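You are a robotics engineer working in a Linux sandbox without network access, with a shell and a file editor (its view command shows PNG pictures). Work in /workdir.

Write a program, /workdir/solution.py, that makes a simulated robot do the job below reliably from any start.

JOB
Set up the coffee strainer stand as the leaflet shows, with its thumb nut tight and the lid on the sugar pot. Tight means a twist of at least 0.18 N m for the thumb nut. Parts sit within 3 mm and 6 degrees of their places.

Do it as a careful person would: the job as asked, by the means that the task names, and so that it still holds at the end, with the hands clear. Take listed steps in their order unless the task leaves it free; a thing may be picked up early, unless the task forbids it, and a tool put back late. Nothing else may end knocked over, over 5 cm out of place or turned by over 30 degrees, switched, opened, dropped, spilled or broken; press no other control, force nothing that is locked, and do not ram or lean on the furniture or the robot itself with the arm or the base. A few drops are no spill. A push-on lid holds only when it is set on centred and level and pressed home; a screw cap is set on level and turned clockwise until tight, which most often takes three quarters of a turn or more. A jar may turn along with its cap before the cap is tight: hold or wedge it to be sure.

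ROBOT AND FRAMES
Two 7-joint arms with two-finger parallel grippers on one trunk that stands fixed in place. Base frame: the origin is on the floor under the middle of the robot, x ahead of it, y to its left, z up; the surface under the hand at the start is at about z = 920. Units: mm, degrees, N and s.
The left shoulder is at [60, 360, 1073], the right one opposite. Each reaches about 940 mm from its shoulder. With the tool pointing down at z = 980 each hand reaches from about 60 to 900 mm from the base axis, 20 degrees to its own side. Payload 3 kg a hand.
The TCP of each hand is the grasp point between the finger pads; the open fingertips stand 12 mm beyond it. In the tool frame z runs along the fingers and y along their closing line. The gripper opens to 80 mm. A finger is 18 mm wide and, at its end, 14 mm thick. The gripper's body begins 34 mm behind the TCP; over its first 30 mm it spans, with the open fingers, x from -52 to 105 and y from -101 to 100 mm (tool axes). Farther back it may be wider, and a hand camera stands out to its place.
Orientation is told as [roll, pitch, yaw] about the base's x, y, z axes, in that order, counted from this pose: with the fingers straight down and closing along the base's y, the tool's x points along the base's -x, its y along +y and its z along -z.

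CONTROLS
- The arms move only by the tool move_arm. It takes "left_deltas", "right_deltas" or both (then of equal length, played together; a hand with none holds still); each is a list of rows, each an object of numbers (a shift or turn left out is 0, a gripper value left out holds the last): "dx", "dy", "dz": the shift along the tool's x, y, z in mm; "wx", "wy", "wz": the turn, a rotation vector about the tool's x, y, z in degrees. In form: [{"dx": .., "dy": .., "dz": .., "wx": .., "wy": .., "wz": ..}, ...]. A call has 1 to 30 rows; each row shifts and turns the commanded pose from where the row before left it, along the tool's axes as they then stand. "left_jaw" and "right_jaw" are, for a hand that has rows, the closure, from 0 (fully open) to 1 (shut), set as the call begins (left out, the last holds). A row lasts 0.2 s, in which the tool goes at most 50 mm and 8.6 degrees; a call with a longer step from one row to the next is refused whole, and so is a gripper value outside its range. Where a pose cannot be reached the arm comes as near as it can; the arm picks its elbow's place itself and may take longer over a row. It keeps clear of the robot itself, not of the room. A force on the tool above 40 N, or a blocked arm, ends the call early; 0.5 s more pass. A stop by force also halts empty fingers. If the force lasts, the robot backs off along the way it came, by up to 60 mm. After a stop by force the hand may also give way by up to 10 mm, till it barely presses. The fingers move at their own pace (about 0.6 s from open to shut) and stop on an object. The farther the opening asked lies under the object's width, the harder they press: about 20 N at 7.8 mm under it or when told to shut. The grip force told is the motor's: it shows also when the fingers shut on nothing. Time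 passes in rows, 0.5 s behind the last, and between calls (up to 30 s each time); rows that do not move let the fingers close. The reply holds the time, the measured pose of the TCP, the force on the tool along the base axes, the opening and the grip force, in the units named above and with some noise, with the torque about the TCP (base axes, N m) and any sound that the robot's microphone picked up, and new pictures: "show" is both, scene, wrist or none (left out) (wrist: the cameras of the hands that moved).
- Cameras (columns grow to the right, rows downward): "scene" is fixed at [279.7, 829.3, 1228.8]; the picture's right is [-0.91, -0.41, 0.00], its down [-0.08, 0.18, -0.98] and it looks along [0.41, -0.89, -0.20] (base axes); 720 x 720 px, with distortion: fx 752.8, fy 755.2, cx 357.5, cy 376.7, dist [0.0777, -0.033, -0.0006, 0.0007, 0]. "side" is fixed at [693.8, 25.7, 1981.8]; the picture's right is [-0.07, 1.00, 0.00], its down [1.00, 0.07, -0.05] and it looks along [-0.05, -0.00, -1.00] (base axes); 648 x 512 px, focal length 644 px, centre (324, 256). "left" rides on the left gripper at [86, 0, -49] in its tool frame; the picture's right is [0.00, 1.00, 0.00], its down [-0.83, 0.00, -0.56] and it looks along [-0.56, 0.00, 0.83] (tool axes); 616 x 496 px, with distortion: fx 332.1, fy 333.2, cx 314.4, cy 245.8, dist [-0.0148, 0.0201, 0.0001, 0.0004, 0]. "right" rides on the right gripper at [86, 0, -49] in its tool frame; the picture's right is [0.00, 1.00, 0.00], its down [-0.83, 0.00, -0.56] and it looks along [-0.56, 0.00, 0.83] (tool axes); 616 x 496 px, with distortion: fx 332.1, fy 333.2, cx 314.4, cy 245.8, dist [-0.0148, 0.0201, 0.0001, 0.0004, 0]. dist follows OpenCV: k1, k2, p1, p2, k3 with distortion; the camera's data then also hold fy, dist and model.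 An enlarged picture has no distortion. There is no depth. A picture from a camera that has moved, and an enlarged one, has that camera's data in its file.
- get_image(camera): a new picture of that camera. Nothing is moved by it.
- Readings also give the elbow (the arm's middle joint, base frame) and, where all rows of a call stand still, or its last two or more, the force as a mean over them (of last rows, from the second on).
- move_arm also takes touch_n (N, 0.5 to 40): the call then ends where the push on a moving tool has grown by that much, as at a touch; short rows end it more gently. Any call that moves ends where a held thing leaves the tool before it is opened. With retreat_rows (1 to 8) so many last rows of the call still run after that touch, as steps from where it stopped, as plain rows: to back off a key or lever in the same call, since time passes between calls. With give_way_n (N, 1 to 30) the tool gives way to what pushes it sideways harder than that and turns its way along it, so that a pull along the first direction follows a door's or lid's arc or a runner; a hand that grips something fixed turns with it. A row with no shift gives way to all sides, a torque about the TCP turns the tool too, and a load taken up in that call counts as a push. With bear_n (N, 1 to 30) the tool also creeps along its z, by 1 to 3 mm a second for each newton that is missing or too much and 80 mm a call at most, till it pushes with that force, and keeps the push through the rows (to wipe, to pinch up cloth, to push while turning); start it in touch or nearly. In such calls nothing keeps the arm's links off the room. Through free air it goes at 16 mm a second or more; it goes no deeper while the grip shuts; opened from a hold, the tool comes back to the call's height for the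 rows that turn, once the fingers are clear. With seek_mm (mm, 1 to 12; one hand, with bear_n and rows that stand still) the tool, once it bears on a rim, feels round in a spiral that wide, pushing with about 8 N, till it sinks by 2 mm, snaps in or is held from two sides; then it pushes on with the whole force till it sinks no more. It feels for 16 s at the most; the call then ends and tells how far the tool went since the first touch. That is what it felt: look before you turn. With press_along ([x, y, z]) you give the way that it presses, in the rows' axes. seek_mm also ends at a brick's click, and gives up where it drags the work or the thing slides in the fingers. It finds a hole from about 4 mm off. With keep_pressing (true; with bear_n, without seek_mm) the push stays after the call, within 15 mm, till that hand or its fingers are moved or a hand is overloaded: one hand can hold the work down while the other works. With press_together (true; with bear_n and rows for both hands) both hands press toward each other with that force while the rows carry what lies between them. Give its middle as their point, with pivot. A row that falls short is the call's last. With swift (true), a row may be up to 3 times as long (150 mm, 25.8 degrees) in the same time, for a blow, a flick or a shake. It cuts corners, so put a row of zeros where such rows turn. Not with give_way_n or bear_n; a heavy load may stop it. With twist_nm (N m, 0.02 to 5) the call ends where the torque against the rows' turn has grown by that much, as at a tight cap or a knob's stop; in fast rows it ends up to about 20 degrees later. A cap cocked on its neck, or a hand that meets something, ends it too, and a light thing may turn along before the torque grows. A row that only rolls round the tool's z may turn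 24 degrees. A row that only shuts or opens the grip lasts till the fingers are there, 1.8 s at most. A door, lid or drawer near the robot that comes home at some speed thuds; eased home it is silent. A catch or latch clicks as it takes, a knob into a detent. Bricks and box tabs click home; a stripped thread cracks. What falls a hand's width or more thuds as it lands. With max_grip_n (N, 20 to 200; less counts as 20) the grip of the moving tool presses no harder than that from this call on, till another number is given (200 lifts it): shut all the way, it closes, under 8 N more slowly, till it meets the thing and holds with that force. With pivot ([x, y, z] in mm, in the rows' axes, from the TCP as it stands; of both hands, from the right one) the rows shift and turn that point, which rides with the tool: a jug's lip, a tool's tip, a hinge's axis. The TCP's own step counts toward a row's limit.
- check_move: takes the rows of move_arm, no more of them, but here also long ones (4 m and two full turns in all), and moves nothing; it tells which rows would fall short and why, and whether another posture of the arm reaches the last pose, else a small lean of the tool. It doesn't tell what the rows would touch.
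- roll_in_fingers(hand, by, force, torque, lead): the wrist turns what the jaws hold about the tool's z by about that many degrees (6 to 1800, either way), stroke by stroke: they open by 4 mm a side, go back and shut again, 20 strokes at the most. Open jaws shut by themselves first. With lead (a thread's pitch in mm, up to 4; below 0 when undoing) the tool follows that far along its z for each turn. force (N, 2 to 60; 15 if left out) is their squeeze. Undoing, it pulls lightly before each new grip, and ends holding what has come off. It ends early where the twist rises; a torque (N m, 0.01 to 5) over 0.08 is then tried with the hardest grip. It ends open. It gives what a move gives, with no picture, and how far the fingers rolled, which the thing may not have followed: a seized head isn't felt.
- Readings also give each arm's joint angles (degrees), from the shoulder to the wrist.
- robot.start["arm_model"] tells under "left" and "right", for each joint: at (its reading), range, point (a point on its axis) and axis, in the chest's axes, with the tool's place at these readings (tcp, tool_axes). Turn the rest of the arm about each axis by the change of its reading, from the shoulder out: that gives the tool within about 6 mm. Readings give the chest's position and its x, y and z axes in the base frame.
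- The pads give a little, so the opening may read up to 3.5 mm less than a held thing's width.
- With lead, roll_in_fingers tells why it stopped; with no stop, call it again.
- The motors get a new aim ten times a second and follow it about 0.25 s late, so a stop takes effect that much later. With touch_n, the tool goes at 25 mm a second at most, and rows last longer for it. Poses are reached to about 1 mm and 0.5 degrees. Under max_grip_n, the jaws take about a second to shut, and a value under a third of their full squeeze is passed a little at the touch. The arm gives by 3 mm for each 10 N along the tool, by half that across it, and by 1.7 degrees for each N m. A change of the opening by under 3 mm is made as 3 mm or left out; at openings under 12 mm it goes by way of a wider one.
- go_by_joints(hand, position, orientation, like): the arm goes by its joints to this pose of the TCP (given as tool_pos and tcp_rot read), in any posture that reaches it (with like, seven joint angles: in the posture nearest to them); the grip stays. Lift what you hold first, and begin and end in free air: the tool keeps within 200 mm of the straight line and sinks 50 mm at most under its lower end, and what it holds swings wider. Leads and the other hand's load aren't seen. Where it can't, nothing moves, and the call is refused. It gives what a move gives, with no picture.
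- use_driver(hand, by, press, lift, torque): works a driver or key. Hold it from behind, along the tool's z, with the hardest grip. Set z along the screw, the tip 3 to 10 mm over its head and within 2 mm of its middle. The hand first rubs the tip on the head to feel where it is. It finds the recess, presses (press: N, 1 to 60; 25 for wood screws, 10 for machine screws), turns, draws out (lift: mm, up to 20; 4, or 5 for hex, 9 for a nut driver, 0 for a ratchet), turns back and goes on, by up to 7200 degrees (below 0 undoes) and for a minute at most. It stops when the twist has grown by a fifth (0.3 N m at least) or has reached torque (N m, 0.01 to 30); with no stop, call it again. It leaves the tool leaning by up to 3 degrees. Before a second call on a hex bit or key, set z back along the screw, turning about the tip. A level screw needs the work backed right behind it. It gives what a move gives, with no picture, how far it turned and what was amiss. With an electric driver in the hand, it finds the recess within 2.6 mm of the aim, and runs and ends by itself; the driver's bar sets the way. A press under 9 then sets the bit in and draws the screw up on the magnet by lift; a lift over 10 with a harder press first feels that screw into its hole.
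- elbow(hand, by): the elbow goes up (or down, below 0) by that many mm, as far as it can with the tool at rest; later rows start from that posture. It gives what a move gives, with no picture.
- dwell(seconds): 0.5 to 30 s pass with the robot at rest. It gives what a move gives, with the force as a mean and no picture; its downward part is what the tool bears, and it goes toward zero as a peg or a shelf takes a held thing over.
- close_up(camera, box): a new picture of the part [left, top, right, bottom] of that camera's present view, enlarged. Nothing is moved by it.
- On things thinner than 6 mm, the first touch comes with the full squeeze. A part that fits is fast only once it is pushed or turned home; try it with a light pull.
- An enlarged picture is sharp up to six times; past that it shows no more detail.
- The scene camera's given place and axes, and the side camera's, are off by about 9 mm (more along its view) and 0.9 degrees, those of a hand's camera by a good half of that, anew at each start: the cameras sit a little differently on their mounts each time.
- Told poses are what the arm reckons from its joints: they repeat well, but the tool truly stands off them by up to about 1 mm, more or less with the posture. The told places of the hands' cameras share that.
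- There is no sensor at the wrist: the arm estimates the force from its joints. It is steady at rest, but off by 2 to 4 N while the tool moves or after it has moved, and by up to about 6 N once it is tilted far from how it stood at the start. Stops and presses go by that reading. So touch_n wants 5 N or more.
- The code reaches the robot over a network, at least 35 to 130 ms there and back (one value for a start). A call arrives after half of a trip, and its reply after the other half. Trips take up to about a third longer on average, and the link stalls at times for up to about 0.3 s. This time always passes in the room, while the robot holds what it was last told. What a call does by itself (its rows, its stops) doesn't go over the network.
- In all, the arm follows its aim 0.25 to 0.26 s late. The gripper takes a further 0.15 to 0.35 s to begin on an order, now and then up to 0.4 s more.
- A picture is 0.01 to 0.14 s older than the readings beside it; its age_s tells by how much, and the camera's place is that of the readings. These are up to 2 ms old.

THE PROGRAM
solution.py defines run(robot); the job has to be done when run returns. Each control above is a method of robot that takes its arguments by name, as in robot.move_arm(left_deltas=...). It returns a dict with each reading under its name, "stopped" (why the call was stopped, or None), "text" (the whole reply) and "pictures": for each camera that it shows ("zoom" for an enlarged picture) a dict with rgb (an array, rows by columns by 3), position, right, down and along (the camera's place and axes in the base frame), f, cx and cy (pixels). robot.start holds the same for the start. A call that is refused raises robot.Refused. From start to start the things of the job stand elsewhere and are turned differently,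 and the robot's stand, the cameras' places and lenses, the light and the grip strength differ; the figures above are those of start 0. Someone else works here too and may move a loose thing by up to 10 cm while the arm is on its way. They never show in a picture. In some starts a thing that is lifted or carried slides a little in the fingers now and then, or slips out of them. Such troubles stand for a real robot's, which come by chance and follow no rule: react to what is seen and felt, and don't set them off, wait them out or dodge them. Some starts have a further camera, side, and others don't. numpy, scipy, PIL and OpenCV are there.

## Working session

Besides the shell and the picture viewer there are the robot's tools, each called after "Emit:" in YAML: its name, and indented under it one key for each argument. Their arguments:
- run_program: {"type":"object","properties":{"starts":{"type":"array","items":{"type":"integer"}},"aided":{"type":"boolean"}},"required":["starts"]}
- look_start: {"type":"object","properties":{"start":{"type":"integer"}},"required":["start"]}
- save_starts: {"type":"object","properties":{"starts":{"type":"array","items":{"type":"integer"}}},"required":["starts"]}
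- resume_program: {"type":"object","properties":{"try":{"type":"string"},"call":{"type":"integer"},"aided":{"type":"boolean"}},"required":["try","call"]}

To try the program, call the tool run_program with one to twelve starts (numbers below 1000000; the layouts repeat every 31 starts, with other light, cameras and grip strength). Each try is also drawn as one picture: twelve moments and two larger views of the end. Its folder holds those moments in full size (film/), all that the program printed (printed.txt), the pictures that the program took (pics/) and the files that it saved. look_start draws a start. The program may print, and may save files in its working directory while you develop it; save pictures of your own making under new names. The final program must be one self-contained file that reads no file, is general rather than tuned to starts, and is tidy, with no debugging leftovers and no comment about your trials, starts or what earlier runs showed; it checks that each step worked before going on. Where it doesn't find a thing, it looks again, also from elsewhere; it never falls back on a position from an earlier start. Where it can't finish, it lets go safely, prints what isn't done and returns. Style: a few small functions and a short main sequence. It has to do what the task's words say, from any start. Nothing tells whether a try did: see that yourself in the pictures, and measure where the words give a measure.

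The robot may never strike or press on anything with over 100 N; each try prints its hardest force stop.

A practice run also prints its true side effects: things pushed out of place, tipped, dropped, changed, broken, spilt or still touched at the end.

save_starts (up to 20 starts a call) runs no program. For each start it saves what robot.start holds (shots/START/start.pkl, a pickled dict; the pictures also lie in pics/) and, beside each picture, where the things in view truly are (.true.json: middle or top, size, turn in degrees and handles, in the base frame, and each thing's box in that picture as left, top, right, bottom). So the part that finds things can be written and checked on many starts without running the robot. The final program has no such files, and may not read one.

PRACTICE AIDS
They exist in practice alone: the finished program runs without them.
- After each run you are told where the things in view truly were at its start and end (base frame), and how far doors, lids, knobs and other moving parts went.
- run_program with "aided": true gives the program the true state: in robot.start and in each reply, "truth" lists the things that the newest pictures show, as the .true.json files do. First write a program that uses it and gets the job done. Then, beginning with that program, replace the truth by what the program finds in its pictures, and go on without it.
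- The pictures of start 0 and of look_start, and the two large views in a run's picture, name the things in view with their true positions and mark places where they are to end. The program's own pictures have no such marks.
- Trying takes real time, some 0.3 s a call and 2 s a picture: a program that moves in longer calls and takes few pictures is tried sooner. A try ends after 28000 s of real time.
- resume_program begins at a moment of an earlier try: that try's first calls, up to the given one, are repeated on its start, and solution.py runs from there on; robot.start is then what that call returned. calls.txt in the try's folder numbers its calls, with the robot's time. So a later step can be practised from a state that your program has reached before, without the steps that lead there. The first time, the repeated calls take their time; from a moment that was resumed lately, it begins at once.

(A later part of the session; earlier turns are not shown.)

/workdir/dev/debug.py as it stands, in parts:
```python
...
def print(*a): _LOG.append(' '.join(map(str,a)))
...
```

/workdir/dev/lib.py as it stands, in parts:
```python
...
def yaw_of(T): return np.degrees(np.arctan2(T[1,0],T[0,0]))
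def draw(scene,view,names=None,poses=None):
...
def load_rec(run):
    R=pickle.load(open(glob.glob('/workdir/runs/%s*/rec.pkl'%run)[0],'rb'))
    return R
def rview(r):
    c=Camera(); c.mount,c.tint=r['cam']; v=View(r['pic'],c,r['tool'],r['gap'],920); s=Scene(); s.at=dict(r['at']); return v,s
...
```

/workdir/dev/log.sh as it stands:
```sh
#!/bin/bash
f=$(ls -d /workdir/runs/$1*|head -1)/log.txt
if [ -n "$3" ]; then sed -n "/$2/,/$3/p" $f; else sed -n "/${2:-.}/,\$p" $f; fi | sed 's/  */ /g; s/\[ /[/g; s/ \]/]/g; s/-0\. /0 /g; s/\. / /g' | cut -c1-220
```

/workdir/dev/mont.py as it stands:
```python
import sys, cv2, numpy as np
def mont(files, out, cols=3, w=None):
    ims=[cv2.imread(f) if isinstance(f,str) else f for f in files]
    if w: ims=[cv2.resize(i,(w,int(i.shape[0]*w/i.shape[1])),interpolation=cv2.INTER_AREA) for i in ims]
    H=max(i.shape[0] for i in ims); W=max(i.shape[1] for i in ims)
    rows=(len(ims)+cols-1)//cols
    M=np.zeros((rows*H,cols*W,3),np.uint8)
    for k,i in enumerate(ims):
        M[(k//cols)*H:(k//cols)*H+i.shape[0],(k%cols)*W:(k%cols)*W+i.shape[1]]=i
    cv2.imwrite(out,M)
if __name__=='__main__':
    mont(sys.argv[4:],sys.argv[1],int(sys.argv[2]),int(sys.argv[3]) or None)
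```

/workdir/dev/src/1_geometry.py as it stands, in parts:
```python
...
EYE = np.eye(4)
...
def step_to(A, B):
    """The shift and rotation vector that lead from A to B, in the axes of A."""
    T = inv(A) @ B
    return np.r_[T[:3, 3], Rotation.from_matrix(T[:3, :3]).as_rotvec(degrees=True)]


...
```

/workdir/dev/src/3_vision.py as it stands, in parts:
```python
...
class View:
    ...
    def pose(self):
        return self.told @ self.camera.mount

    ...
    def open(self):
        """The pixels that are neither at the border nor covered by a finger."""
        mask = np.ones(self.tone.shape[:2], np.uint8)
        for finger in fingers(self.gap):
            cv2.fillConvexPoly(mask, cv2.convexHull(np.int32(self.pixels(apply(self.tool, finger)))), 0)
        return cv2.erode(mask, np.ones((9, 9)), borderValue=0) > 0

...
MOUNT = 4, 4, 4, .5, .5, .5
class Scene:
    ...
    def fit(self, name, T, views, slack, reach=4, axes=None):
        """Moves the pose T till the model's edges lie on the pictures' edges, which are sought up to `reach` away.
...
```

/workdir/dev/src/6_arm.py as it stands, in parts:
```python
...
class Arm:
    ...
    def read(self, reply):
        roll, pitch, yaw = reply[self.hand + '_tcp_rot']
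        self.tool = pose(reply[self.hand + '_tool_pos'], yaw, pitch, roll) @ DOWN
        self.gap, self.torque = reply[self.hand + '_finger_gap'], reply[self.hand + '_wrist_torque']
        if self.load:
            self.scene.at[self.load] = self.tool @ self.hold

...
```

Emit:
run_program:
  starts: [36,37,38,39,40,41,42,43]
  aided: true

```text
start 36: the program ran to its end; ended at 735 s after 398 calls; force stops 0; side effects: none; picture: runs/024_start36/film.png
truly, at the start (base frame, mm): soapstone base middle [744.0, 80.0, 934.0], turned -92.0 degrees; square post middle [628.0, 64.0, 931.0], turned 80.0 degrees; enamel mug middle [562.0, 241.0, 949.0], turned -179.0 degrees; sugar pot middle [547.0, -211.0, 943.0], turned 91.0 degrees; sugar pot lid middle [538.0, -51.0, 934.0], turned -43.0 degrees; ring arm middle [790.0, 278.0, 927.0], turned 171.0 degrees; coffee strainer middle [730.0, -200.0, 970.0], turned -17.0 degrees; thumb nut middle [911.0, 374.0, 928.0], turned -58.0 degrees; drip beaker middle [697.0, -190.0, 955.0], turned -57.0 degrees
truly, at the end (base frame, mm): soapstone base middle [744.0, 80.0, 934.0], turned -92.0 degrees; square post middle [792.0, 119.0, 1019.0], turned -93.0 degrees; enamel mug middle [719.0, 133.0, 972.0], turned 107.0 degrees; sugar pot middle [728.0, 21.0, 966.0], turned 56.0 degrees; sugar pot lid middle [728.0, 21.0, 996.0], turned -105.0 degrees; ring arm middle [744.0, 122.0, 1090.0], turned -94.0 degrees; coffee strainer middle [718.0, 91.0, 1076.0], turned -94.0 degrees; thumb nut middle [791.0, 119.0, 1105.0], turned -106.0 degrees
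!! [179 s, call 105] the pot has been moved
The nut holds a twist of 0.38 N m.
post [-1,0,0] t1 | mug [-1,1,0] t0 y-1 | pot [0,1,0] t0 | lid [0,1,0] t0 | ring [-2,-1,0] t1 y-2 | nut [-1,-1,0] t1 | stra [-5,-2,0] t1 y-2 cpu 65 s, 84 pictures

start 37: the program ran to its end; ended at 338 s after 154 calls; force stops 0; side effects: none; picture: runs/024_start37/film.png
truly, at the start (base frame, mm): soapstone base middle [738.0, 57.0, 934.0], turned -101.0 degrees; square post middle [614.0, 35.0, 931.0], turned 89.0 degrees; enamel mug middle [496.0, 84.0, 949.0], turned 106.0 degrees; sugar pot middle [636.0, -157.0, 943.0], turned -80.0 degrees; sugar pot lid middle [583.0, -287.0, 934.0], turned -94.0 degrees; ring arm middle [515.0, 239.0, 927.0], turned 103.0 degrees; coffee strainer middle [783.0, -162.0, 970.0], turned -59.0 degrees; thumb nut middle [725.0, 211.0, 928.0], turned 97.0 degrees; drip beaker middle [765.0, -132.0, 955.0], turned -99.0 degrees
truly, at the end (base frame, mm): soapstone base middle [738.0, 57.0, 934.0], turned -101.0 degrees; square post middle [792.0, 88.0, 1019.0], turned -101.0 degrees; enamel mug middle [496.0, 84.0, 949.0], turned 106.0 degrees; sugar pot middle [636.0, -157.0, 943.0], turned -80.0 degrees; sugar pot lid middle [583.0, -287.0, 934.0], turned -94.0 degrees; ring arm middle [515.0, 239.0, 927.0], turned 103.0 degrees; coffee strainer middle [783.0, -162.0, 970.0], turned -59.0 degrees; thumb nut middle [725.0, 211.0, 928.0], turned 97.0 degrees
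call 42 STOP ['stopped in row 5 (right hand): the held thing left the tool'] [615.3, 18.1, 972.5] [0.4, 2.0, 0.9] 0.0
!! [103 s, call 42] the fingers have no hold on the post
!! [192 s, call 96] the post is 3.4 mm and 1 degrees off its place
!! [229 s, call 110] the leaflet has been moved
!! [267 s, call 125] the leaflet has been moved
!! [300 s, call 139] the right arm was stopped on its way
!! [334 s, call 153] the right arm was stopped on its way
!! [334 s, call 153] too many attempts
Not done: post, mug, pot, lid, ring arm, nut, strainer
post [-1,0,0] t0 | mug [70,-215,-23] t0 y7 | pot [170,-44,-23] t0 | lid [307,-72,-62] t0 | ring [-96,-254,-163] t0 y-156 | nut [-109,-89,-177] t0 | stra [212,110,-106] t0 y42 cpu 67 s, 49 pictures

start 38: the program ran to its end; ended at 941 s after 515 calls; force stops 0; side effects: none; picture: runs/024_start38/film.png
truly, at the start (base frame, mm): soapstone base middle [722.0, 11.0, 934.0], turned -83.0 degrees; square post middle [564.0, 23.0, 931.0], turned 75.0 degrees; enamel mug middle [526.0, 346.0, 949.0], turned -113.0 degrees; sugar pot middle [557.0, -295.0, 943.0], turned 144.0 degrees; sugar pot lid middle [438.0, -101.0, 934.0], turned -65.0 degrees; ring arm middle [641.0, 244.0, 927.0], turned -165.0 degrees; coffee strainer middle [694.0, -217.0, 970.0], turned -54.0 degrees; thumb nut middle [461.0, 37.0, 928.0], turned -118.0 degrees; drip beaker middle [673.0, -189.0, 955.0], turned -94.0 degrees
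truly, at the end (base frame, mm): soapstone base middle [722.0, 11.0, 934.0], turned -83.0 degrees; square post middle [763.0, 56.0, 1019.0], turned -84.0 degrees; enamel mug middle [690.0, 59.0, 972.0], turned 115.0 degrees; sugar pot middle [714.0, -50.0, 966.0], turned 63.0 degrees; sugar pot lid middle [714.0, -50.0, 996.0], turned 32.0 degrees; ring arm middle [716.0, 52.0, 1090.0], turned -85.0 degrees; coffee strainer middle [695.0, 15.0, 1076.0], turned -86.0 degrees; thumb nut middle [762.0, 56.0, 1105.0], turned 124.0 degrees
!! [129 s, call 60] the post is 2.8 mm and 1 degrees off its place
!! [198 s, call 100] the post is 2.5 mm and 1 degrees off its place
!! [479 s, call 284] the post is not where it should be
The nut holds a twist of 0.40 N m.
post [0,-1,0] t1 | mug [-1,2,0] t0 y-2 | pot [0,0,0] t0 | lid [0,0,0] t0 | ring [-1,-1,0] t1 y-2 | nut [0,-2,0] t1 | stra [-2,-2,0] t1 y-3 cpu 76 s, 119 pictures

start 39: the program ran to its end; ended at 395 s after 89 calls; force stops 0; side effects: none; picture: runs/024_start39/film.png
truly, at the start (base frame, mm): soapstone base middle [817.0, 119.0, 934.0], turned -91.0 degrees; square post middle [694.0, 100.0, 931.0], turned 79.0 degrees; enamel mug middle [628.0, 285.0, 949.0], turned -36.0 degrees; sugar pot middle [574.0, 174.0, 943.0], turned -152.0 degrees; sugar pot lid middle [758.0, -227.0, 934.0], turned -136.0 degrees; ring arm middle [851.0, 377.0, 927.0], turned -163.0 degrees; coffee strainer middle [776.0, -89.0, 970.0], turned -77.0 degrees; thumb nut middle [623.0, 50.0, 928.0], turned 122.0 degrees; drip beaker middle [769.0, -55.0, 955.0], turned -117.0 degrees
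truly, at the end (base frame, mm): soapstone base middle [817.0, 119.0, 934.0], turned -91.0 degrees; square post middle [694.0, 100.0, 931.0], turned 79.0 degrees; enamel mug middle [628.0, 285.0, 949.0], turned -36.0 degrees; sugar pot middle [574.0, 174.0, 943.0], turned -152.0 degrees; sugar pot lid middle [758.0, -227.0, 934.0], turned -136.0 degrees; ring arm middle [851.0, 377.0, 927.0], turned -163.0 degrees; coffee strainer middle [776.0, -89.0, 970.0], turned -77.0 degrees; thumb nut middle [623.0, 50.0, 928.0], turned 122.0 degrees
!! [57 s, call 28] no grip is found for the post
!! [117 s, call 40] no grip is found for the post
!! [178 s, call 52] no grip is found for the post
!! [238 s, call 64] no grip is found for the post
!! [299 s, call 76] no grip is found for the post
!! [359 s, call 88] no grip is found for the post
!! [359 s, call 88] too many attempts
Not done: post, mug, pot, lid, ring arm, nut, strainer
post [61,-170,-88] t90 | mug [-112,-164,-23] t0 y-145 | pot [-111,-229,-23] t0 | lid [287,-38,-62] t0 | ring [-219,29,-163] t0 y-72 | nut [112,-240,-177] t0 | stra [214,-13,-106] t0 y14 cpu 237 s, 32 pictures

start 40: the program ran to its end; ended at 160 s after 80 calls; force stops 0; side effects: none; picture: runs/024_start40/film.png
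truly, at the start (base frame, mm): soapstone base middle [704.0, 33.0, 934.0], turned -92.0 degrees; square post middle [598.0, 54.0, 931.0], turned 87.0 degrees; enamel mug middle [465.0, 296.0, 949.0], turned 105.0 degrees; sugar pot middle [552.0, -187.0, 943.0], turned 166.0 degrees; sugar pot lid middle [486.0, -17.0, 934.0], turned -75.0 degrees; ring arm middle [613.0, 267.0, 927.0], turned -145.0 degrees; coffee strainer middle [696.0, -200.0, 970.0], turned -77.0 degrees; thumb nut middle [457.0, 118.0, 928.0], turned 22.0 degrees; drip beaker middle [689.0, -166.0, 955.0], turned -117.0 degrees
truly, at the end (base frame, mm): soapstone base middle [704.0, 33.0, 934.0], turned -92.0 degrees; square post middle [598.0, 54.0, 931.0], turned 87.0 degrees; enamel mug middle [465.0, 296.0, 949.0], turned 105.0 degrees; sugar pot middle [552.0, -187.0, 943.0], turned 166.0 degrees; sugar pot lid middle [486.0, -17.0, 934.0], turned -75.0 degrees; ring arm middle [613.0, 267.0, 927.0], turned -145.0 degrees; coffee strainer middle [696.0, -200.0, 970.0], turned -77.0 degrees; thumb nut middle [457.0, 118.0, 928.0], turned 22.0 degrees
!! [27 s, call 14] the views of the base do not agree
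!! [54 s, call 27] the views of the base do not agree
!! [80 s, call 40] the views of the base do not agree
!! [106 s, call 53] the views of the base do not agree
!! [131 s, call 66] the views of the base do not agree
!! [156 s, call 79] the views of the base do not agree
!! [156 s, call 79] too many attempts
Not done: post, mug, pot, lid, ring arm, nut, strainer
post [23,-154,-88] t90 | mug [-204,-220,-23] t0 y-3 | pot [165,-129,-23] t0 | lid [-2,-201,-62] t0 | ring [-191,-99,-163] t0 y-53 | nut [-36,-297,-177] t0 | stra [239,24,-106] t0 y15 cpu 21 s, 36 pictures

start 41: the program ran to its end; ended at 755 s after 419 calls; force stops 0; side effects: none; picture: runs/024_start41/film.png
truly, at the start (base frame, mm): soapstone base middle [762.0, 73.0, 934.0], turned -93.0 degrees; square post middle [649.0, 124.0, 931.0], turned 89.0 degrees; enamel mug middle [653.0, 351.0, 949.0], turned 127.0 degrees; sugar pot middle [509.0, 12.0, 943.0], turned 1.0 degrees; sugar pot lid middle [526.0, -116.0, 934.0], turned 93.0 degrees; ring arm middle [776.0, 316.0, 927.0], turned 180.0 degrees; coffee strainer middle [797.0, -154.0, 970.0], turned -72.0 degrees; thumb nut middle [552.0, 118.0, 928.0], turned 16.0 degrees; drip beaker middle [787.0, -121.0, 955.0], turned -112.0 degrees
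truly, at the end (base frame, mm): soapstone base middle [762.0, 73.0, 934.0], turned -93.0 degrees; square post middle [750.0, 129.0, 1012.0], turned -147.0 degrees; enamel mug middle [737.0, 125.0, 972.0], turned 106.0 degrees; sugar pot middle [744.0, 13.0, 966.0], turned -77.0 degrees; sugar pot lid middle [745.0, 13.0, 996.0], turned 45.0 degrees; ring arm middle [674.0, 178.0, 975.0], turned -136.0 degrees; coffee strainer middle [797.0, -154.0, 970.0], turned -72.0 degrees; thumb nut middle [831.0, 127.0, 956.0], turned 0.0 degrees
!! [338 s, call 222] the nut is 2.9 mm and 1 degrees off its place
!! [499 s, call 302] the nut does not go in
!! [566 s, call 334] the nut is not to be seen
!! [626 s, call 362] the nut is not to be seen
!! [686 s, call 390] the nut is not to be seen
!! [748 s, call 418] the nut is not to be seen
!! [748 s, call 418] too many attempts
Not done: nut, strainer
post [-15,-62,-7] t92 | mug [0,0,0] t0 y-1 | pot [1,0,0] t0 | lid [1,1,0] t0 | ring [-60,-93,-115] t92 y-43 | nut [-18,19,-149] t180 | stra [230,71,-106] t0 y21 cpu 87 s, 128 pictures

start 42: the program ran to its end; ended at 805 s after 434 calls; force stops 0; side effects: none; picture: runs/024_start42/film.png
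truly, at the start (base frame, mm): soapstone base middle [708.0, 14.0, 934.0], turned -85.0 degrees; square post middle [575.0, 59.0, 931.0], turned 95.0 degrees; enamel mug middle [560.0, 208.0, 949.0], turned 10.0 degrees; sugar pot middle [471.0, -161.0, 943.0], turned -156.0 degrees; sugar pot lid middle [620.0, -196.0, 934.0], turned 35.0 degrees; ring arm middle [456.0, 38.0, 927.0], turned -106.0 degrees; coffee strainer middle [758.0, -207.0, 970.0], turned -80.0 degrees; thumb nut middle [733.0, 180.0, 928.0], turned -66.0 degrees; drip beaker middle [752.0, -173.0, 955.0], turned -120.0 degrees; coffee stand leaflet middle [954.0, 78.0, 1053.0], turned -87.0 degrees
truly, at the end (base frame, mm): soapstone base middle [708.0, 14.0, 934.0], turned -85.0 degrees; square post middle [750.0, 58.0, 1019.0], turned -86.0 degrees; enamel mug middle [675.0, 63.0, 972.0], turned 116.0 degrees; sugar pot middle [698.0, -47.0, 966.0], turned -179.0 degrees; sugar pot lid middle [698.0, -46.0, 996.0], turned 140.0 degrees; ring arm middle [702.0, 55.0, 1089.0], turned -86.0 degrees; coffee strainer middle [682.0, 19.0, 1076.0], turned -86.0 degrees; thumb nut middle [749.0, 58.0, 1105.0], turned 6.0 degrees
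!! [177 s, call 99] the pot is not where it should be
call 192 STOP ['heard: thud', 'stopped in row 6 (right hand): the held thing left the tool'] [492.4, 27.6, 1126.5] [1.0, -1.0, 0.3] 21.5
!! [317 s, call 192] the right arm was stopped on its way
The nut holds a twist of 0.33 N m.
post [0,-1,0] t1 | mug [-1,-1,0] t0 y1 | pot [0,0,0] t0 | lid [-1,0,0] t0 | ring [-1,-2,-1] t1 y-1 | nut [0,-2,0] t1 | stra [-2,-1,0] t1 y-1 cpu 79 s, 92 pictures

start 43: the program ran to its end; ended at 713 s after 403 calls; force stops 0; side effects: none; picture: runs/024_start43/film.png
truly, at the start (base frame, mm): soapstone base middle [780.0, 25.0, 934.0], turned -84.0 degrees; square post middle [656.0, 34.0, 931.0], turned 94.0 degrees; enamel mug middle [706.0, 338.0, 949.0], turned 64.0 degrees; sugar pot middle [568.0, -77.0, 943.0], turned -118.0 degrees; sugar pot lid middle [617.0, -249.0, 934.0], turned -121.0 degrees; ring arm middle [814.0, 281.0, 927.0], turned 173.0 degrees; coffee strainer middle [733.0, -200.0, 970.0], turned -77.0 degrees; thumb nut middle [677.0, 218.0, 928.0], turned 12.0 degrees; drip beaker middle [725.0, -166.0, 955.0], turned -117.0 degrees
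truly, at the end (base frame, mm): soapstone base middle [780.0, 25.0, 934.0], turned -84.0 degrees; square post middle [822.0, 69.0, 1019.0], turned 5.0 degrees; enamel mug middle [746.0, 73.0, 972.0], turned 116.0 degrees; sugar pot middle [773.0, -37.0, 966.0], turned 157.0 degrees; sugar pot lid middle [772.0, -37.0, 996.0], turned 4.0 degrees; ring arm middle [775.0, 67.0, 1090.0], turned -87.0 degrees; coffee strainer middle [752.0, 32.0, 1076.0], turned -87.0 degrees; thumb nut middle [821.0, 69.0, 1105.0], turned 73.0 degrees
The nut holds a twist of 0.44 N m.
post [1,-1,0] t0 | mug [0,-1,0] t0 y0 | pot [1,2,0] t0 | lid [1,1,0] t0 | ring [-2,-1,0] t0 y-3 | nut [1,-2,0] t0 | stra [-4,-3,0] t0 y-3 cpu 62 s, 76 pictures
```

```bash
cd /workdir; dev/log.sh 024_start37 "\] put" | cut -c1-150 | grep -v let_go | head -36; dev/log.sh 024_start38 | grep -B7 "post is not where" | cut -c1-150 | head -12; dev/log.sh 024_start38 | grep -A2 "\!\! .*post is not where" | cut -c1-150; rm -f dev/m.png; python3 - <<'E'
exec(open('dev/lib.py').read())
R=load_rec('024_start40'); vs=[]
for r in R[:6]:
    v,s=rview(r); vs.append(v)
print(R[0]['truth']['base'],s.at['base'][:3,3],yaw_of(s.at['base']))
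for reach in (12,20):
  for flip in (0,180):
    f=s.fit('base',s.at['base']@pose(yaw=flip),vs,(10, 10, 1, .02, .02, 5) + MOUNT,reach); print(reach,f.share,f.pose[:3,3],step_to(EYE,f.mount))
cv2.imwrite('dev/m.png',cv2.resize(np.vstack([np.hstack([draw(s,v,['base']) for v in vs[k:k+3]]) for k in (0,3)]),None,fx=.4,fy=.4,interpolation=cv2.INTER_AREA))
E
```

```text
[164 s, call 72] put 
 v25 post [1.0] at [791.7 86 969.9] moved [0 -0.5 -0.7 -0.2 0.1 -0.] err [-0.4 -0.8 -0.1] tilt 0
 v25 base [0.89] at [738.1 57.6 919.5] moved [-0.3 1.9 -0.6 0 0 0.] err [0.1 0.6 -0.5] tilt 0
 v26 post [1.0] at [792.8 87.1 953.2] moved [-0.3 -0.6 0.2 -0.2 0.2 -0.] err [-0.1 -1.4 -0.8] tilt 0
 v26 base [0.88] at [738.1 57.7 919.7] moved [0.1 0.1 0.2 0 0 -0.] err [0.1 0.7 -0.3] tilt 0
 aim 4 [0.5 -0.6 -0.7] q [-12.1, 54.8, 36.5, 59.6, 31.9, 74.1, -99.8]
 call 81 STOP ['stopped in row 8 (left hand): touch'] [792.5, 94.5, 1043.2] [-2.5, 0.4, 1.0] 21.6
 v27 post [1.0] at [792 85.9 946.4] moved [-0.1 -0.8 0 -0.4 0.1 -0.] err [-0.4 -1.1 -0.6] tilt 1
 v27 base [0.85] at [738.1 57.7 919.7] moved [-0.1 0 0 0 0 -0.] err [0.1 0.7 -0.3] tilt 0
 v28 post [1.0] at [792 89.8 952.3] moved [-0.3 0.7 -0.4 0.4 0.1 0.] err [0.1 -1 -0.7] tilt 1
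 v28 base [0.92] at [738 57.6 919.6] moved [0 -0.1 -0.2 0 0 -0.] err [0 0.6 -0.4] tilt 0
 aim 4 [-0.2 -0.4 0.7] q [-12.2, 54.5, 36.5, 59.9, 32.0, 74.0, -99.3]
 call 90 STOP ['the left tool went since the first touch: [0.2, -0.2, -19.5]', 'stopped in row 2 (left hand): it sank and bears again, or is held from
 v29 post [1.0] at [791.3 85.7 926.4] moved [0.2 -0.4 0 -0.2 -0.1 -0.] err [-0.2 -1.4 -0.6] tilt 0
 v29 base [0.92] at [738.2 57.7 919.6] moved [0.2 0.1 0 0 0 -0.1] err [0.2 0.7 -0.4] tilt 0
[186 s, call 92] release 
 v30 post [0.82] at [790.7 85 926.9] moved [-0.6 -0.7 0.5 0.5 0 -0.9] err [-0.8 -3 -0.1] tilt 0
 !! [192 s, call 96] the post is 3.4 mm and 1 degrees off its place
Trouble: the post is 3.4 mm and 1 degrees off its place.
[192 s, call 96] find_all 
[219 s, call 107] pick ('post', 'right', 0.98, [-12.0, -50.0, -0.0], [-11.0, -50.0, 0.0], [-0.0, -7.0, 107.0])
 !! [229 s, call 110] the leaflet has been moved
Trouble: the leaflet has been moved.
[229 s, call 110] find_all 
[256 s, call 122] pick ('post', 'right', 0.98, [-12.0, -50.0, -0.0], [-11.0, -50.0, 0.0], [-0.0, -7.0, 107.0])
 !! [267 s, call 125] the leaflet has been moved
Trouble: the leaflet has been moved.
[267 s, call 125] find_all 
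[295 s, call 137] pick ('post', 'right', 0.98, [-12.0, -50.0, -0.0], [-11.0, -50.0, 0.0], [-0.0, -7.0, 107.0])
 call 139 STOP ['right hand out of reach, approached as far as the arm can: row 9 (row 9: joint 1 at its end (1 is at the shoulder); short by 7.0 mm a
 !! [300 s, call 139] the right arm was stopped on its way
Trouble: the right arm was stopped on its way.
[300 s, call 139] find_all 
[328 s, call 151] pick ('post', 'right', 0.98, [-12.0, -50.0, -0.0], [-11.0, -50.0, 0.0], [-0.0, -7.0, 107.0])
 call 153 STOP ['right hand out of reach, approached as far as the arm can: row 9 (row 9: joint 1 at its end (1 is at the shoulder); short by 7.0 mm a
 !! [334 s, call 153] the right arm was stopped on its way
 v84 post [0.91] at [763.7 54.9 926.3] moved [0 -0.3 -0.1 0 0 0.] err [-0.2 -1.1 -0.7] tilt 0
 aim 4 [0.5 0.3 0.2] q [21.4, 23.7, 5.5, 88.9, -29.1, 42.2, -130.5]
 call 278 STOP ['the left tool went since the first touch: [-0.8, 1.1, -12.5]', 'stopped in row 2 (left hand): it sank and bears again, or is held fro
 v85 ring arm [0.76] at [763.2 55.2 1083.7] moved [0.2 0.1 -0.2 0 0 0.1] err [-1.6 -1.9 3.3] tilt 5
 v85 post [0.92] at [764 55.1 926.1] moved [0.2 0.3 -0.2 0 0 0.1] err [0 -1.9 -0.9] tilt 0
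[474 s, call 280] release 
 v86 ring arm [0.94] at [763.5 55 1083.2] moved [0.3 -0.2 -0.5 0.7 -3.8 0.2] err [-0.6 -2.3 -0.3] tilt 5
 !! [479 s, call 284] the post is not where it should be
 v86 post [0, 0, 0] at [764 55.1 926.1] moved [0 0 0 0 0 0.] err [0 -1.9 -0.9] tilt 0
Trouble: the post is not where it should be.
 !! [479 s, call 284] the post is not where it should be
 v86 post [0, 0, 0] at [764 55.1 926.1] moved [0 0 0 0 0 0.] err [0 -1.9 -0.9] tilt 0
Trouble: the post is not where it should be.
{'name': 'soapstone base', 'centre': [704.0, 33.0, 934.0], 'size': [210.0, 140.0, 28.0], 'yaw': -92.0, 'tilt': 0, 'foot_top_z': [920.0, 948.0]} [713.32  26.47 920.07] -91.46680961864416
12 0.345045045045045 [709.14  27.18 920.51] [-2.04  0.39  3.66 -0.25 -0.05  0.6 ]
12 0.2 [709.52  27.47 920.38] [-0.33  1.06  2.2  -0.08 -0.36  0.67]
20 0.8234234234234235 [703.46  33.28 919.87] [-5.02  6.48  4.14 -0.11 -0.71 -0.01]
20 0.5201834862385321 [703.29  33.32 920.37] [-5.56  6.69  3.87 -0.11 -0.62 -0.03]grep: warning: stray \ before !
grep: warning: stray \ before !
```

View /workdir/dev/m.png

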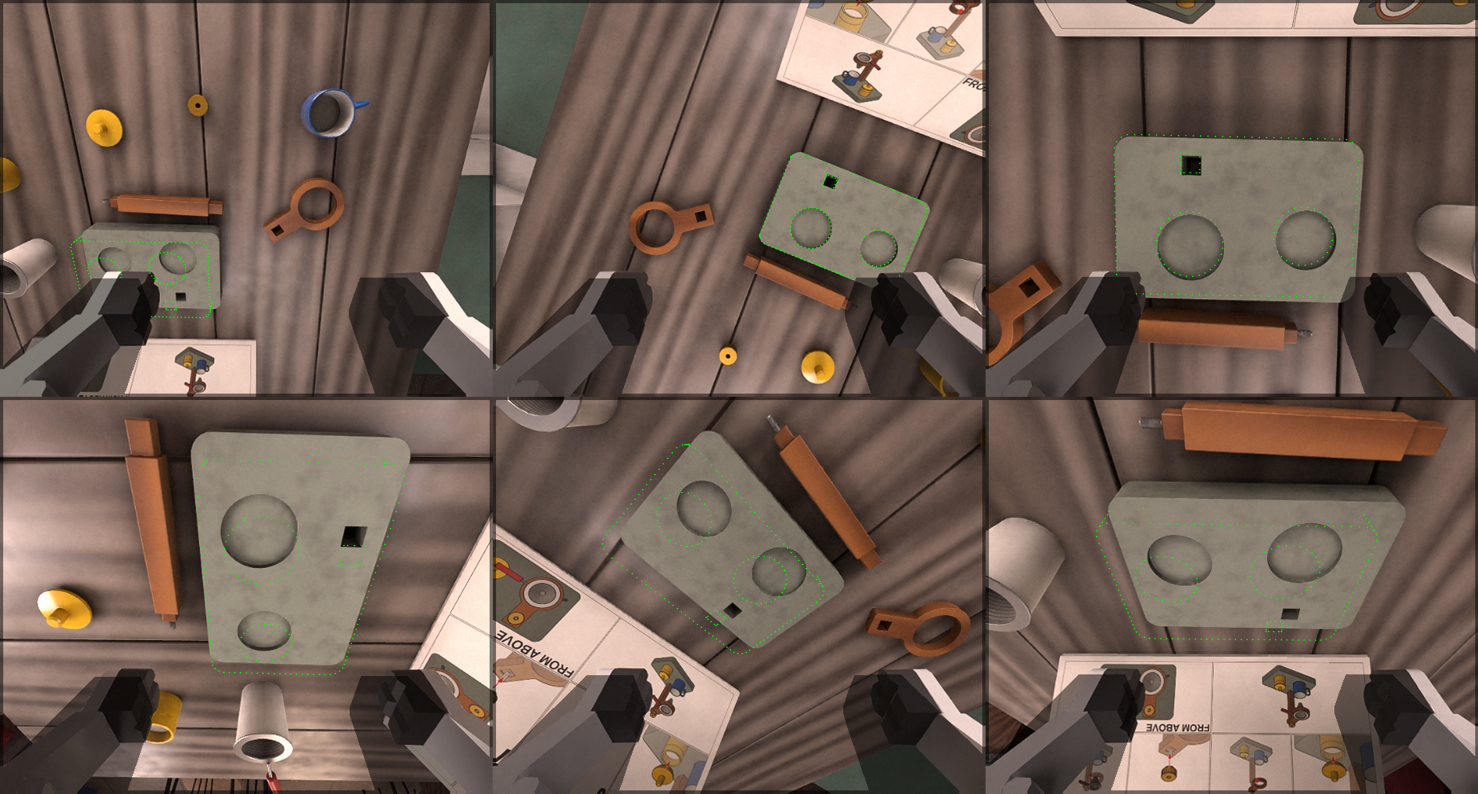

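```bash
cd /workdir; ls; ls dev dev/src; wc -l dev/src/*; cat dev/build.sh; cat dev/src/1_geometry.py dev/src/2_things.py
```

```text
dev
pics
runs
shots
solution.py
start0
dev:
base.py
build.sh
cal0.pkl
cal1.pkl
cal16.pkl
col.py
debug.py
e1.py
e2.py
e3.py
e4.py
e5.py
lib.py
log.sh
m.png
meas1.py
meas2.py
meas3.py
mont.py
src
sub.py
summ.py
t_cal.py
t_eval.py
t_find.py
t_plan.py
t_refit.py
vis0.py
x_ins.py
x_servo.py
x_survey.py

dev/src:
1_geometry.py
2_things.py
3_vision.py
4_arm.py
5_plan.py
6_arm.py
7_job.py
  177 dev/src/1_geometry.py
   41 dev/src/2_things.py
  226 dev/src/3_vision.py
   52 dev/src/4_arm.py
  142 dev/src/5_plan.py
   94 dev/src/6_arm.py
  309 dev/src/7_job.py
 1041 total
#!/bin/bash
cd /workdir; cat dev/src/[1-9]_*.py "$@" > solution.py; python3 -m py_compile solution.py && rm -rf __pycache__
"""Sets up the coffee strainer stand, with the two hand cameras as its eyes.

Every part has a simple solid model. Parts are found by colour, measured by fitting the model's edges to the
pictures, and looked at again before each grasp, in the hand, and after letting go.
Units: mm, degrees, N. A pose is a 4 x 4 matrix, in the robot's base frame unless a comment says otherwise.
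"""
from collections import namedtuple
from itertools import product

import cv2
import numpy as np
from numpy.linalg import inv, norm
from scipy.ndimage import gaussian_filter1d
from scipy.spatial.transform import Rotation


class Trouble(Exception):
    """A step did not go as planned."""


# ---------------------------------------------------------------- poses

EYE = np.eye(4)
DOWN = np.diag([-1., 1, -1, 1])  # the tool with its fingers straight down


def pose(point=(0, 0, 0), yaw=0, pitch=0, roll=0):
    T = np.eye(4)
    T[:3, :3], T[:3, 3] = Rotation.from_euler('xyz', [roll, pitch, yaw], degrees=True).as_matrix(), point
    return T


def lift(height):
    return pose((0, 0, height))


def nudge(step):
    """The pose for a shift and a rotation vector."""
    T = np.eye(4)
    T[:3, :3], T[:3, 3] = Rotation.from_rotvec(step[3:], degrees=True).as_matrix(), step[:3]
    return T


def step_to(A, B):
    """The shift and rotation vector that lead from A to B, in the axes of A."""
    T = inv(A) @ B
    return np.r_[T[:3, 3], Rotation.from_matrix(T[:3, :3]).as_rotvec(degrees=True)]


def apply(T, points):
    return points @ T[:3, :3].T + T[:3, 3]


def unit(v):
    return v / (norm(v, axis=-1, keepdims=True) + 1e-9)


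def wrap(angle):
    return (angle + 180) % 360 - 180


# ---------------------------------------------------------------- solids

CORNERS = np.array([(1, 1), (-1, 1), (-1, -1), (1, -1)])


def spread(length, step):
    """Evenly spaced fractions of a length, at most a step apart."""
    count = int(np.ceil(length / step))
    return (np.arange(count) + .5) / max(count, 1)


class Loft:
    """A rectangle of half sizes `half`, grown by a radius, swept along z: a box, cylinder or cone.

    `rims` tells which of its two ends have an edge that shows; `cut` makes it a hollow that is open at those ends.
    """

    def __init__(self, z, radius, half=(0, 0), at=EYE, cut=False, rims=(0, 1)):
        self.z, self.radius, self.half = np.array(z, float), np.ones(2) * radius, np.array(half, float)
        self.at, self.back, self.cut, self.rims = at, inv(at), cut, rims
        self.ends = self.z + [50 * (2 * end - 1) * (cut and end in rims) for end in (0, 1)]

    def distance(self, points):
        p = apply(self.back, points)
        q, z = np.abs(p[:, :2]) - self.half, p[:, 2]
        side = norm(np.maximum(q, 0), axis=1) + np.minimum(q.max(1), 0) - np.interp(z, self.z, self.radius)
        end = np.maximum(self.ends[0] - z, z - self.ends[1])
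        return np.hypot(np.maximum(side, 0), np.maximum(end, 0)) + np.minimum(np.maximum(side, end), 0)

    def outline(self, level, step):
        """Points round the wall at a fraction of the height, and their outward normals."""
        core, quarters = [], []
        for k, (a, b) in enumerate(zip(CORNERS * self.half, np.roll(CORNERS, -1, 0) * self.half)):
            arc, side = spread(self.radius.max() * np.pi / 2, step), spread(norm(b - a), step)
            core += [a] * len(arc) + [a + (b - a) * t for t in side]
            quarters += list(k + arc) + [k + 1] * len(side)
        return self.wall(np.array(core), np.array(quarters) * np.pi / 2, level)

    def wall(self, core, angles, level):
        normals = np.c_[np.cos(angles), np.sin(angles), 0 * angles]
        z, radius = (np.interp(level, (0, 1), ends) * np.ones((len(angles), 1)) for ends in (self.z, self.radius))
        return np.c_[core, z] + normals * radius, normals

    def skin(self, step):
        rings = [self.outline(level, step)[0] for level in np.r_[0, spread(np.ptp(self.z), step), 1]]
        sizes = spread(self.half.min() + self.radius.max(), step)
        caps = [ring * (size, size, 1) for ring in (rings[0], rings[-1]) for size in sizes]
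        return apply(self.at, np.vstack(rings + caps))

    def edges(self, eye, step):
        """Points on the edges that may show from `eye`, their tangents, and a point beside each adjoining face."""
        found = []
        for end in self.rims:
            points, normals = self.outline(end, step)
            out, up = normals * (-1 if self.cut else 1), np.array([0, 0, 2 * end - 1])
            found.append((points, np.cross((0, 0, 1), normals), points + .7 * out - .3 * up, points + .7 * up - .3 * out))
        levels = spread(np.ptp(self.z), step)
        for core, angle in [] if self.cut else self.flanks(apply(self.back, eye)):
            (foot, head), (out, _) = self.wall(np.array([core] * 2), np.array([angle] * 2), np.array([[0], [1]]))
            points = foot + (head - foot) * levels[:, None]
            found.append((points, np.tile(unit(head - foot), (len(levels), 1)), points + .7 * out, points + .7 * out))
        points, tangents, *beside = (np.vstack([f[k] for f in found] + [np.zeros((0, 3))]) for k in range(4))
        return apply(self.at, points), tangents @ self.at[:3, :3].T, *(apply(self.at, p) for p in beside)

    def flanks(self, eye):
        """Where the lengthwise edges run: where the line of sight grazes the wall, and at a box's near corner."""
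        radius = self.radius[0] + (eye[2] - self.z[0]) * (self.radius[1] - self.radius[0]) / np.ptp(self.z)
        sights = [(core, eye[:2] - core) for core in np.unique(CORNERS * self.half, axis=0)]
        grazes = [(core, np.arctan2(v[1], v[0]) + side * np.arccos(radius / norm(v)))
                  for core, v in sights if abs(radius) < norm(v) for side in (1, -1)]
        if not self.half.any():
            return grazes
        corners = [(c * self.half, np.arctan2(c[1], c[0])) for c in CORNERS
                   if radius <= 2 and np.all(c * eye[:2] > self.half + radius)]
        return corners + [(core, angle) for core, angle in grazes if np.all(core * (np.cos(angle), np.sin(angle)) >= 0)]


def carve(lofts, points):
    """The signed distance of points from the solid that the lofts make up, taken in their order."""
    distance = np.full(len(points), np.inf)
    for loft in lofts:
        distance = np.maximum(distance, -loft.distance(points)) if loft.cut else np.minimum(distance, loft.distance(points))
    return distance


class Thing:
    """A solid whose `painted` lofts have a known colour. It lies in the pose `rest`, and looks alike in `turns` turns."""

    def __init__(self, colour, painted, bare=(), rest=EYE, turns=1):
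        self.colour, self.painted, self.lofts = np.array(colour), painted, [*painted, *bare]
        self.rest, self.turns = rest, [pose(yaw=360 * k / turns) for k in range(turns)]
        rough = np.vstack([loft.skin(10) for loft in self.lofts])
        self.low, self.high = rough.min(0) - 1, rough.max(0) + 1
        self.step = max(2, norm(self.high - self.low) / 40)
        self.round = turns > 4
        self.skin = np.vstack([self.surface(loft) for loft in self.lofts if not loft.cut])
        self.patches = [self.surface(loft) for loft in painted if not loft.cut]

    def surface(self, loft):
        points = loft.skin(2 * self.step)
        return points[np.abs(carve(self.lofts, points)) < .3]

    def distance(self, points, limit):
        """The signed distance of points from the solid, or `limit` if that is less."""
        near = np.all((points > self.low - limit) & (points < self.high + limit), axis=-1)
        distance = np.full(near.shape, float(limit))
        if near.any():
            distance[near] = np.minimum(limit, carve(self.lofts, points[near]))
        return distance

    def edges(self, eye):
        points, tangents, *beside = map(np.vstack, zip(*(loft.edges(eye, self.step) for loft in self.lofts)))
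        real = (np.abs(carve(self.lofts, points)) < .3) & np.all([carve(self.lofts, p) > .1 for p in beside], axis=0)
        return points[real], tangents[real]


# ---------------------------------------------------------------- the things of the job

# Ranges of log(R/G), log(G/B) and log(G), each taken relative to the table top.
STONE = (-.3, -.065), (-.12, .2), (-1.5, 1.2)
WOOD = (.15, .7), (.1, .7), (-1.5, 2)
YELLOW = (-.05, .45), (.6, 3), (-1.5, 2)
BLUE = (-3, -.25), (-3, -.22), (-3, 2)
RED = (.3, 3), (-.3, .15), (-1.5, 2)
WHITE = (-.25, .1), (-.2, .3), (.55, 4)

MUG_SPOT, POT_SPOT, POST_SPOT = pose((-40, -24, 0)), pose((60, -15, 0)), pose((-40, 47, 0))
RING_SPOT, HANDLE = pose((0, -71, 0)), pose((0, 0, 11), pitch=90)

THINGS = {
    'base': Thing(STONE, [Loft((0, 28), 14.4, (90.6, 55.6), rims=(1,)),
                          Loft((23, 28), 29.1, at=MUG_SPOT, cut=True, rims=(1,)),
                          Loft((23, 28), 26.1, at=POT_SPOT, cut=True, rims=(1,)),
                          Loft((7, 28), .25, (8, 8), at=POST_SPOT, cut=True, rims=(1,))]),
    'post': Thing(WOOD, [Loft((0, 21), 1, (7, 7)), Loft((21, 156), 1, (10, 10)), Loft((156, 169), 1, (6, 6))],
                  [Loft((169, 184), 3)], rest=pose((-92, 0, 11), pitch=90), turns=4),
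    'mug': Thing(BLUE, [Loft((0, 58), 28, rims=(1,)), Loft((20, 46), 3.2, at=pose((47.5, 0, 0)), rims=()),
                        Loft((27, 43), 3.2, at=pose((0, 0, 16), pitch=90), rims=()),
                        Loft((27, 43), 3.2, at=pose((0, 0, 50), pitch=90), rims=()),
                        Loft((4, 58), 25.8, cut=True, rims=(1,))]),
    'pot': Thing(YELLOW, [Loft((0, 45.6), 25, rims=(1,)), Loft((25, 45.6), 21.4, cut=True, rims=(1,))], turns=24),
    'lid': Thing(YELLOW, [Loft((0, 7), (18.75, 20.5), rims=()), Loft((7, 10), 25), Loft((10, 13), (25, 7), rims=()),
                          Loft((13, 27), 7, rims=(0,)), Loft((27, 29), (7, 5))], turns=24),
    'ring arm': Thing(WOOD, [Loft((0, 14), 40, at=RING_SPOT), Loft((0, 14), 1, (15, 33), at=pose((0, -17, 0))),
                             Loft((0, 14), 29, at=RING_SPOT, cut=True), Loft((0, 14), .3, (7, 7), cut=True)],
                      rest=pose((0, 47, 0))),
    'nut': Thing(YELLOW, [Loft((0, 4), 9, rims=()), Loft((4, 15), 13.5), Loft((15, 16), (13.5, 12.5), rims=()),
                          Loft((0, 16), 3.3, cut=True, rims=(1,))], turns=24),
    'strainer': Thing(RED, [Loft((49, 101), 6, at=HANDLE, rims=()), Loft((101, 103), (6, 4), at=HANDLE, rims=(1,))],
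                      [Loft((0, 2), 34), Loft((-58, 0), (4, 26), rims=()), Loft((-8, 2), (21, 24.5), cut=True, rims=(1,))],
                      rest=lift(70)),
    'beaker': Thing(WHITE, [Loft((0, 70), 32)]),
    'leaflet': Thing(WHITE, [Loft((0, 24), 1, (209, 3), at=pose((0, 4, -1), roll=-35))],
                     [Loft((0, 322), 1, (209, 3), at=pose((0, 4, -1), roll=-35))]),
}
```

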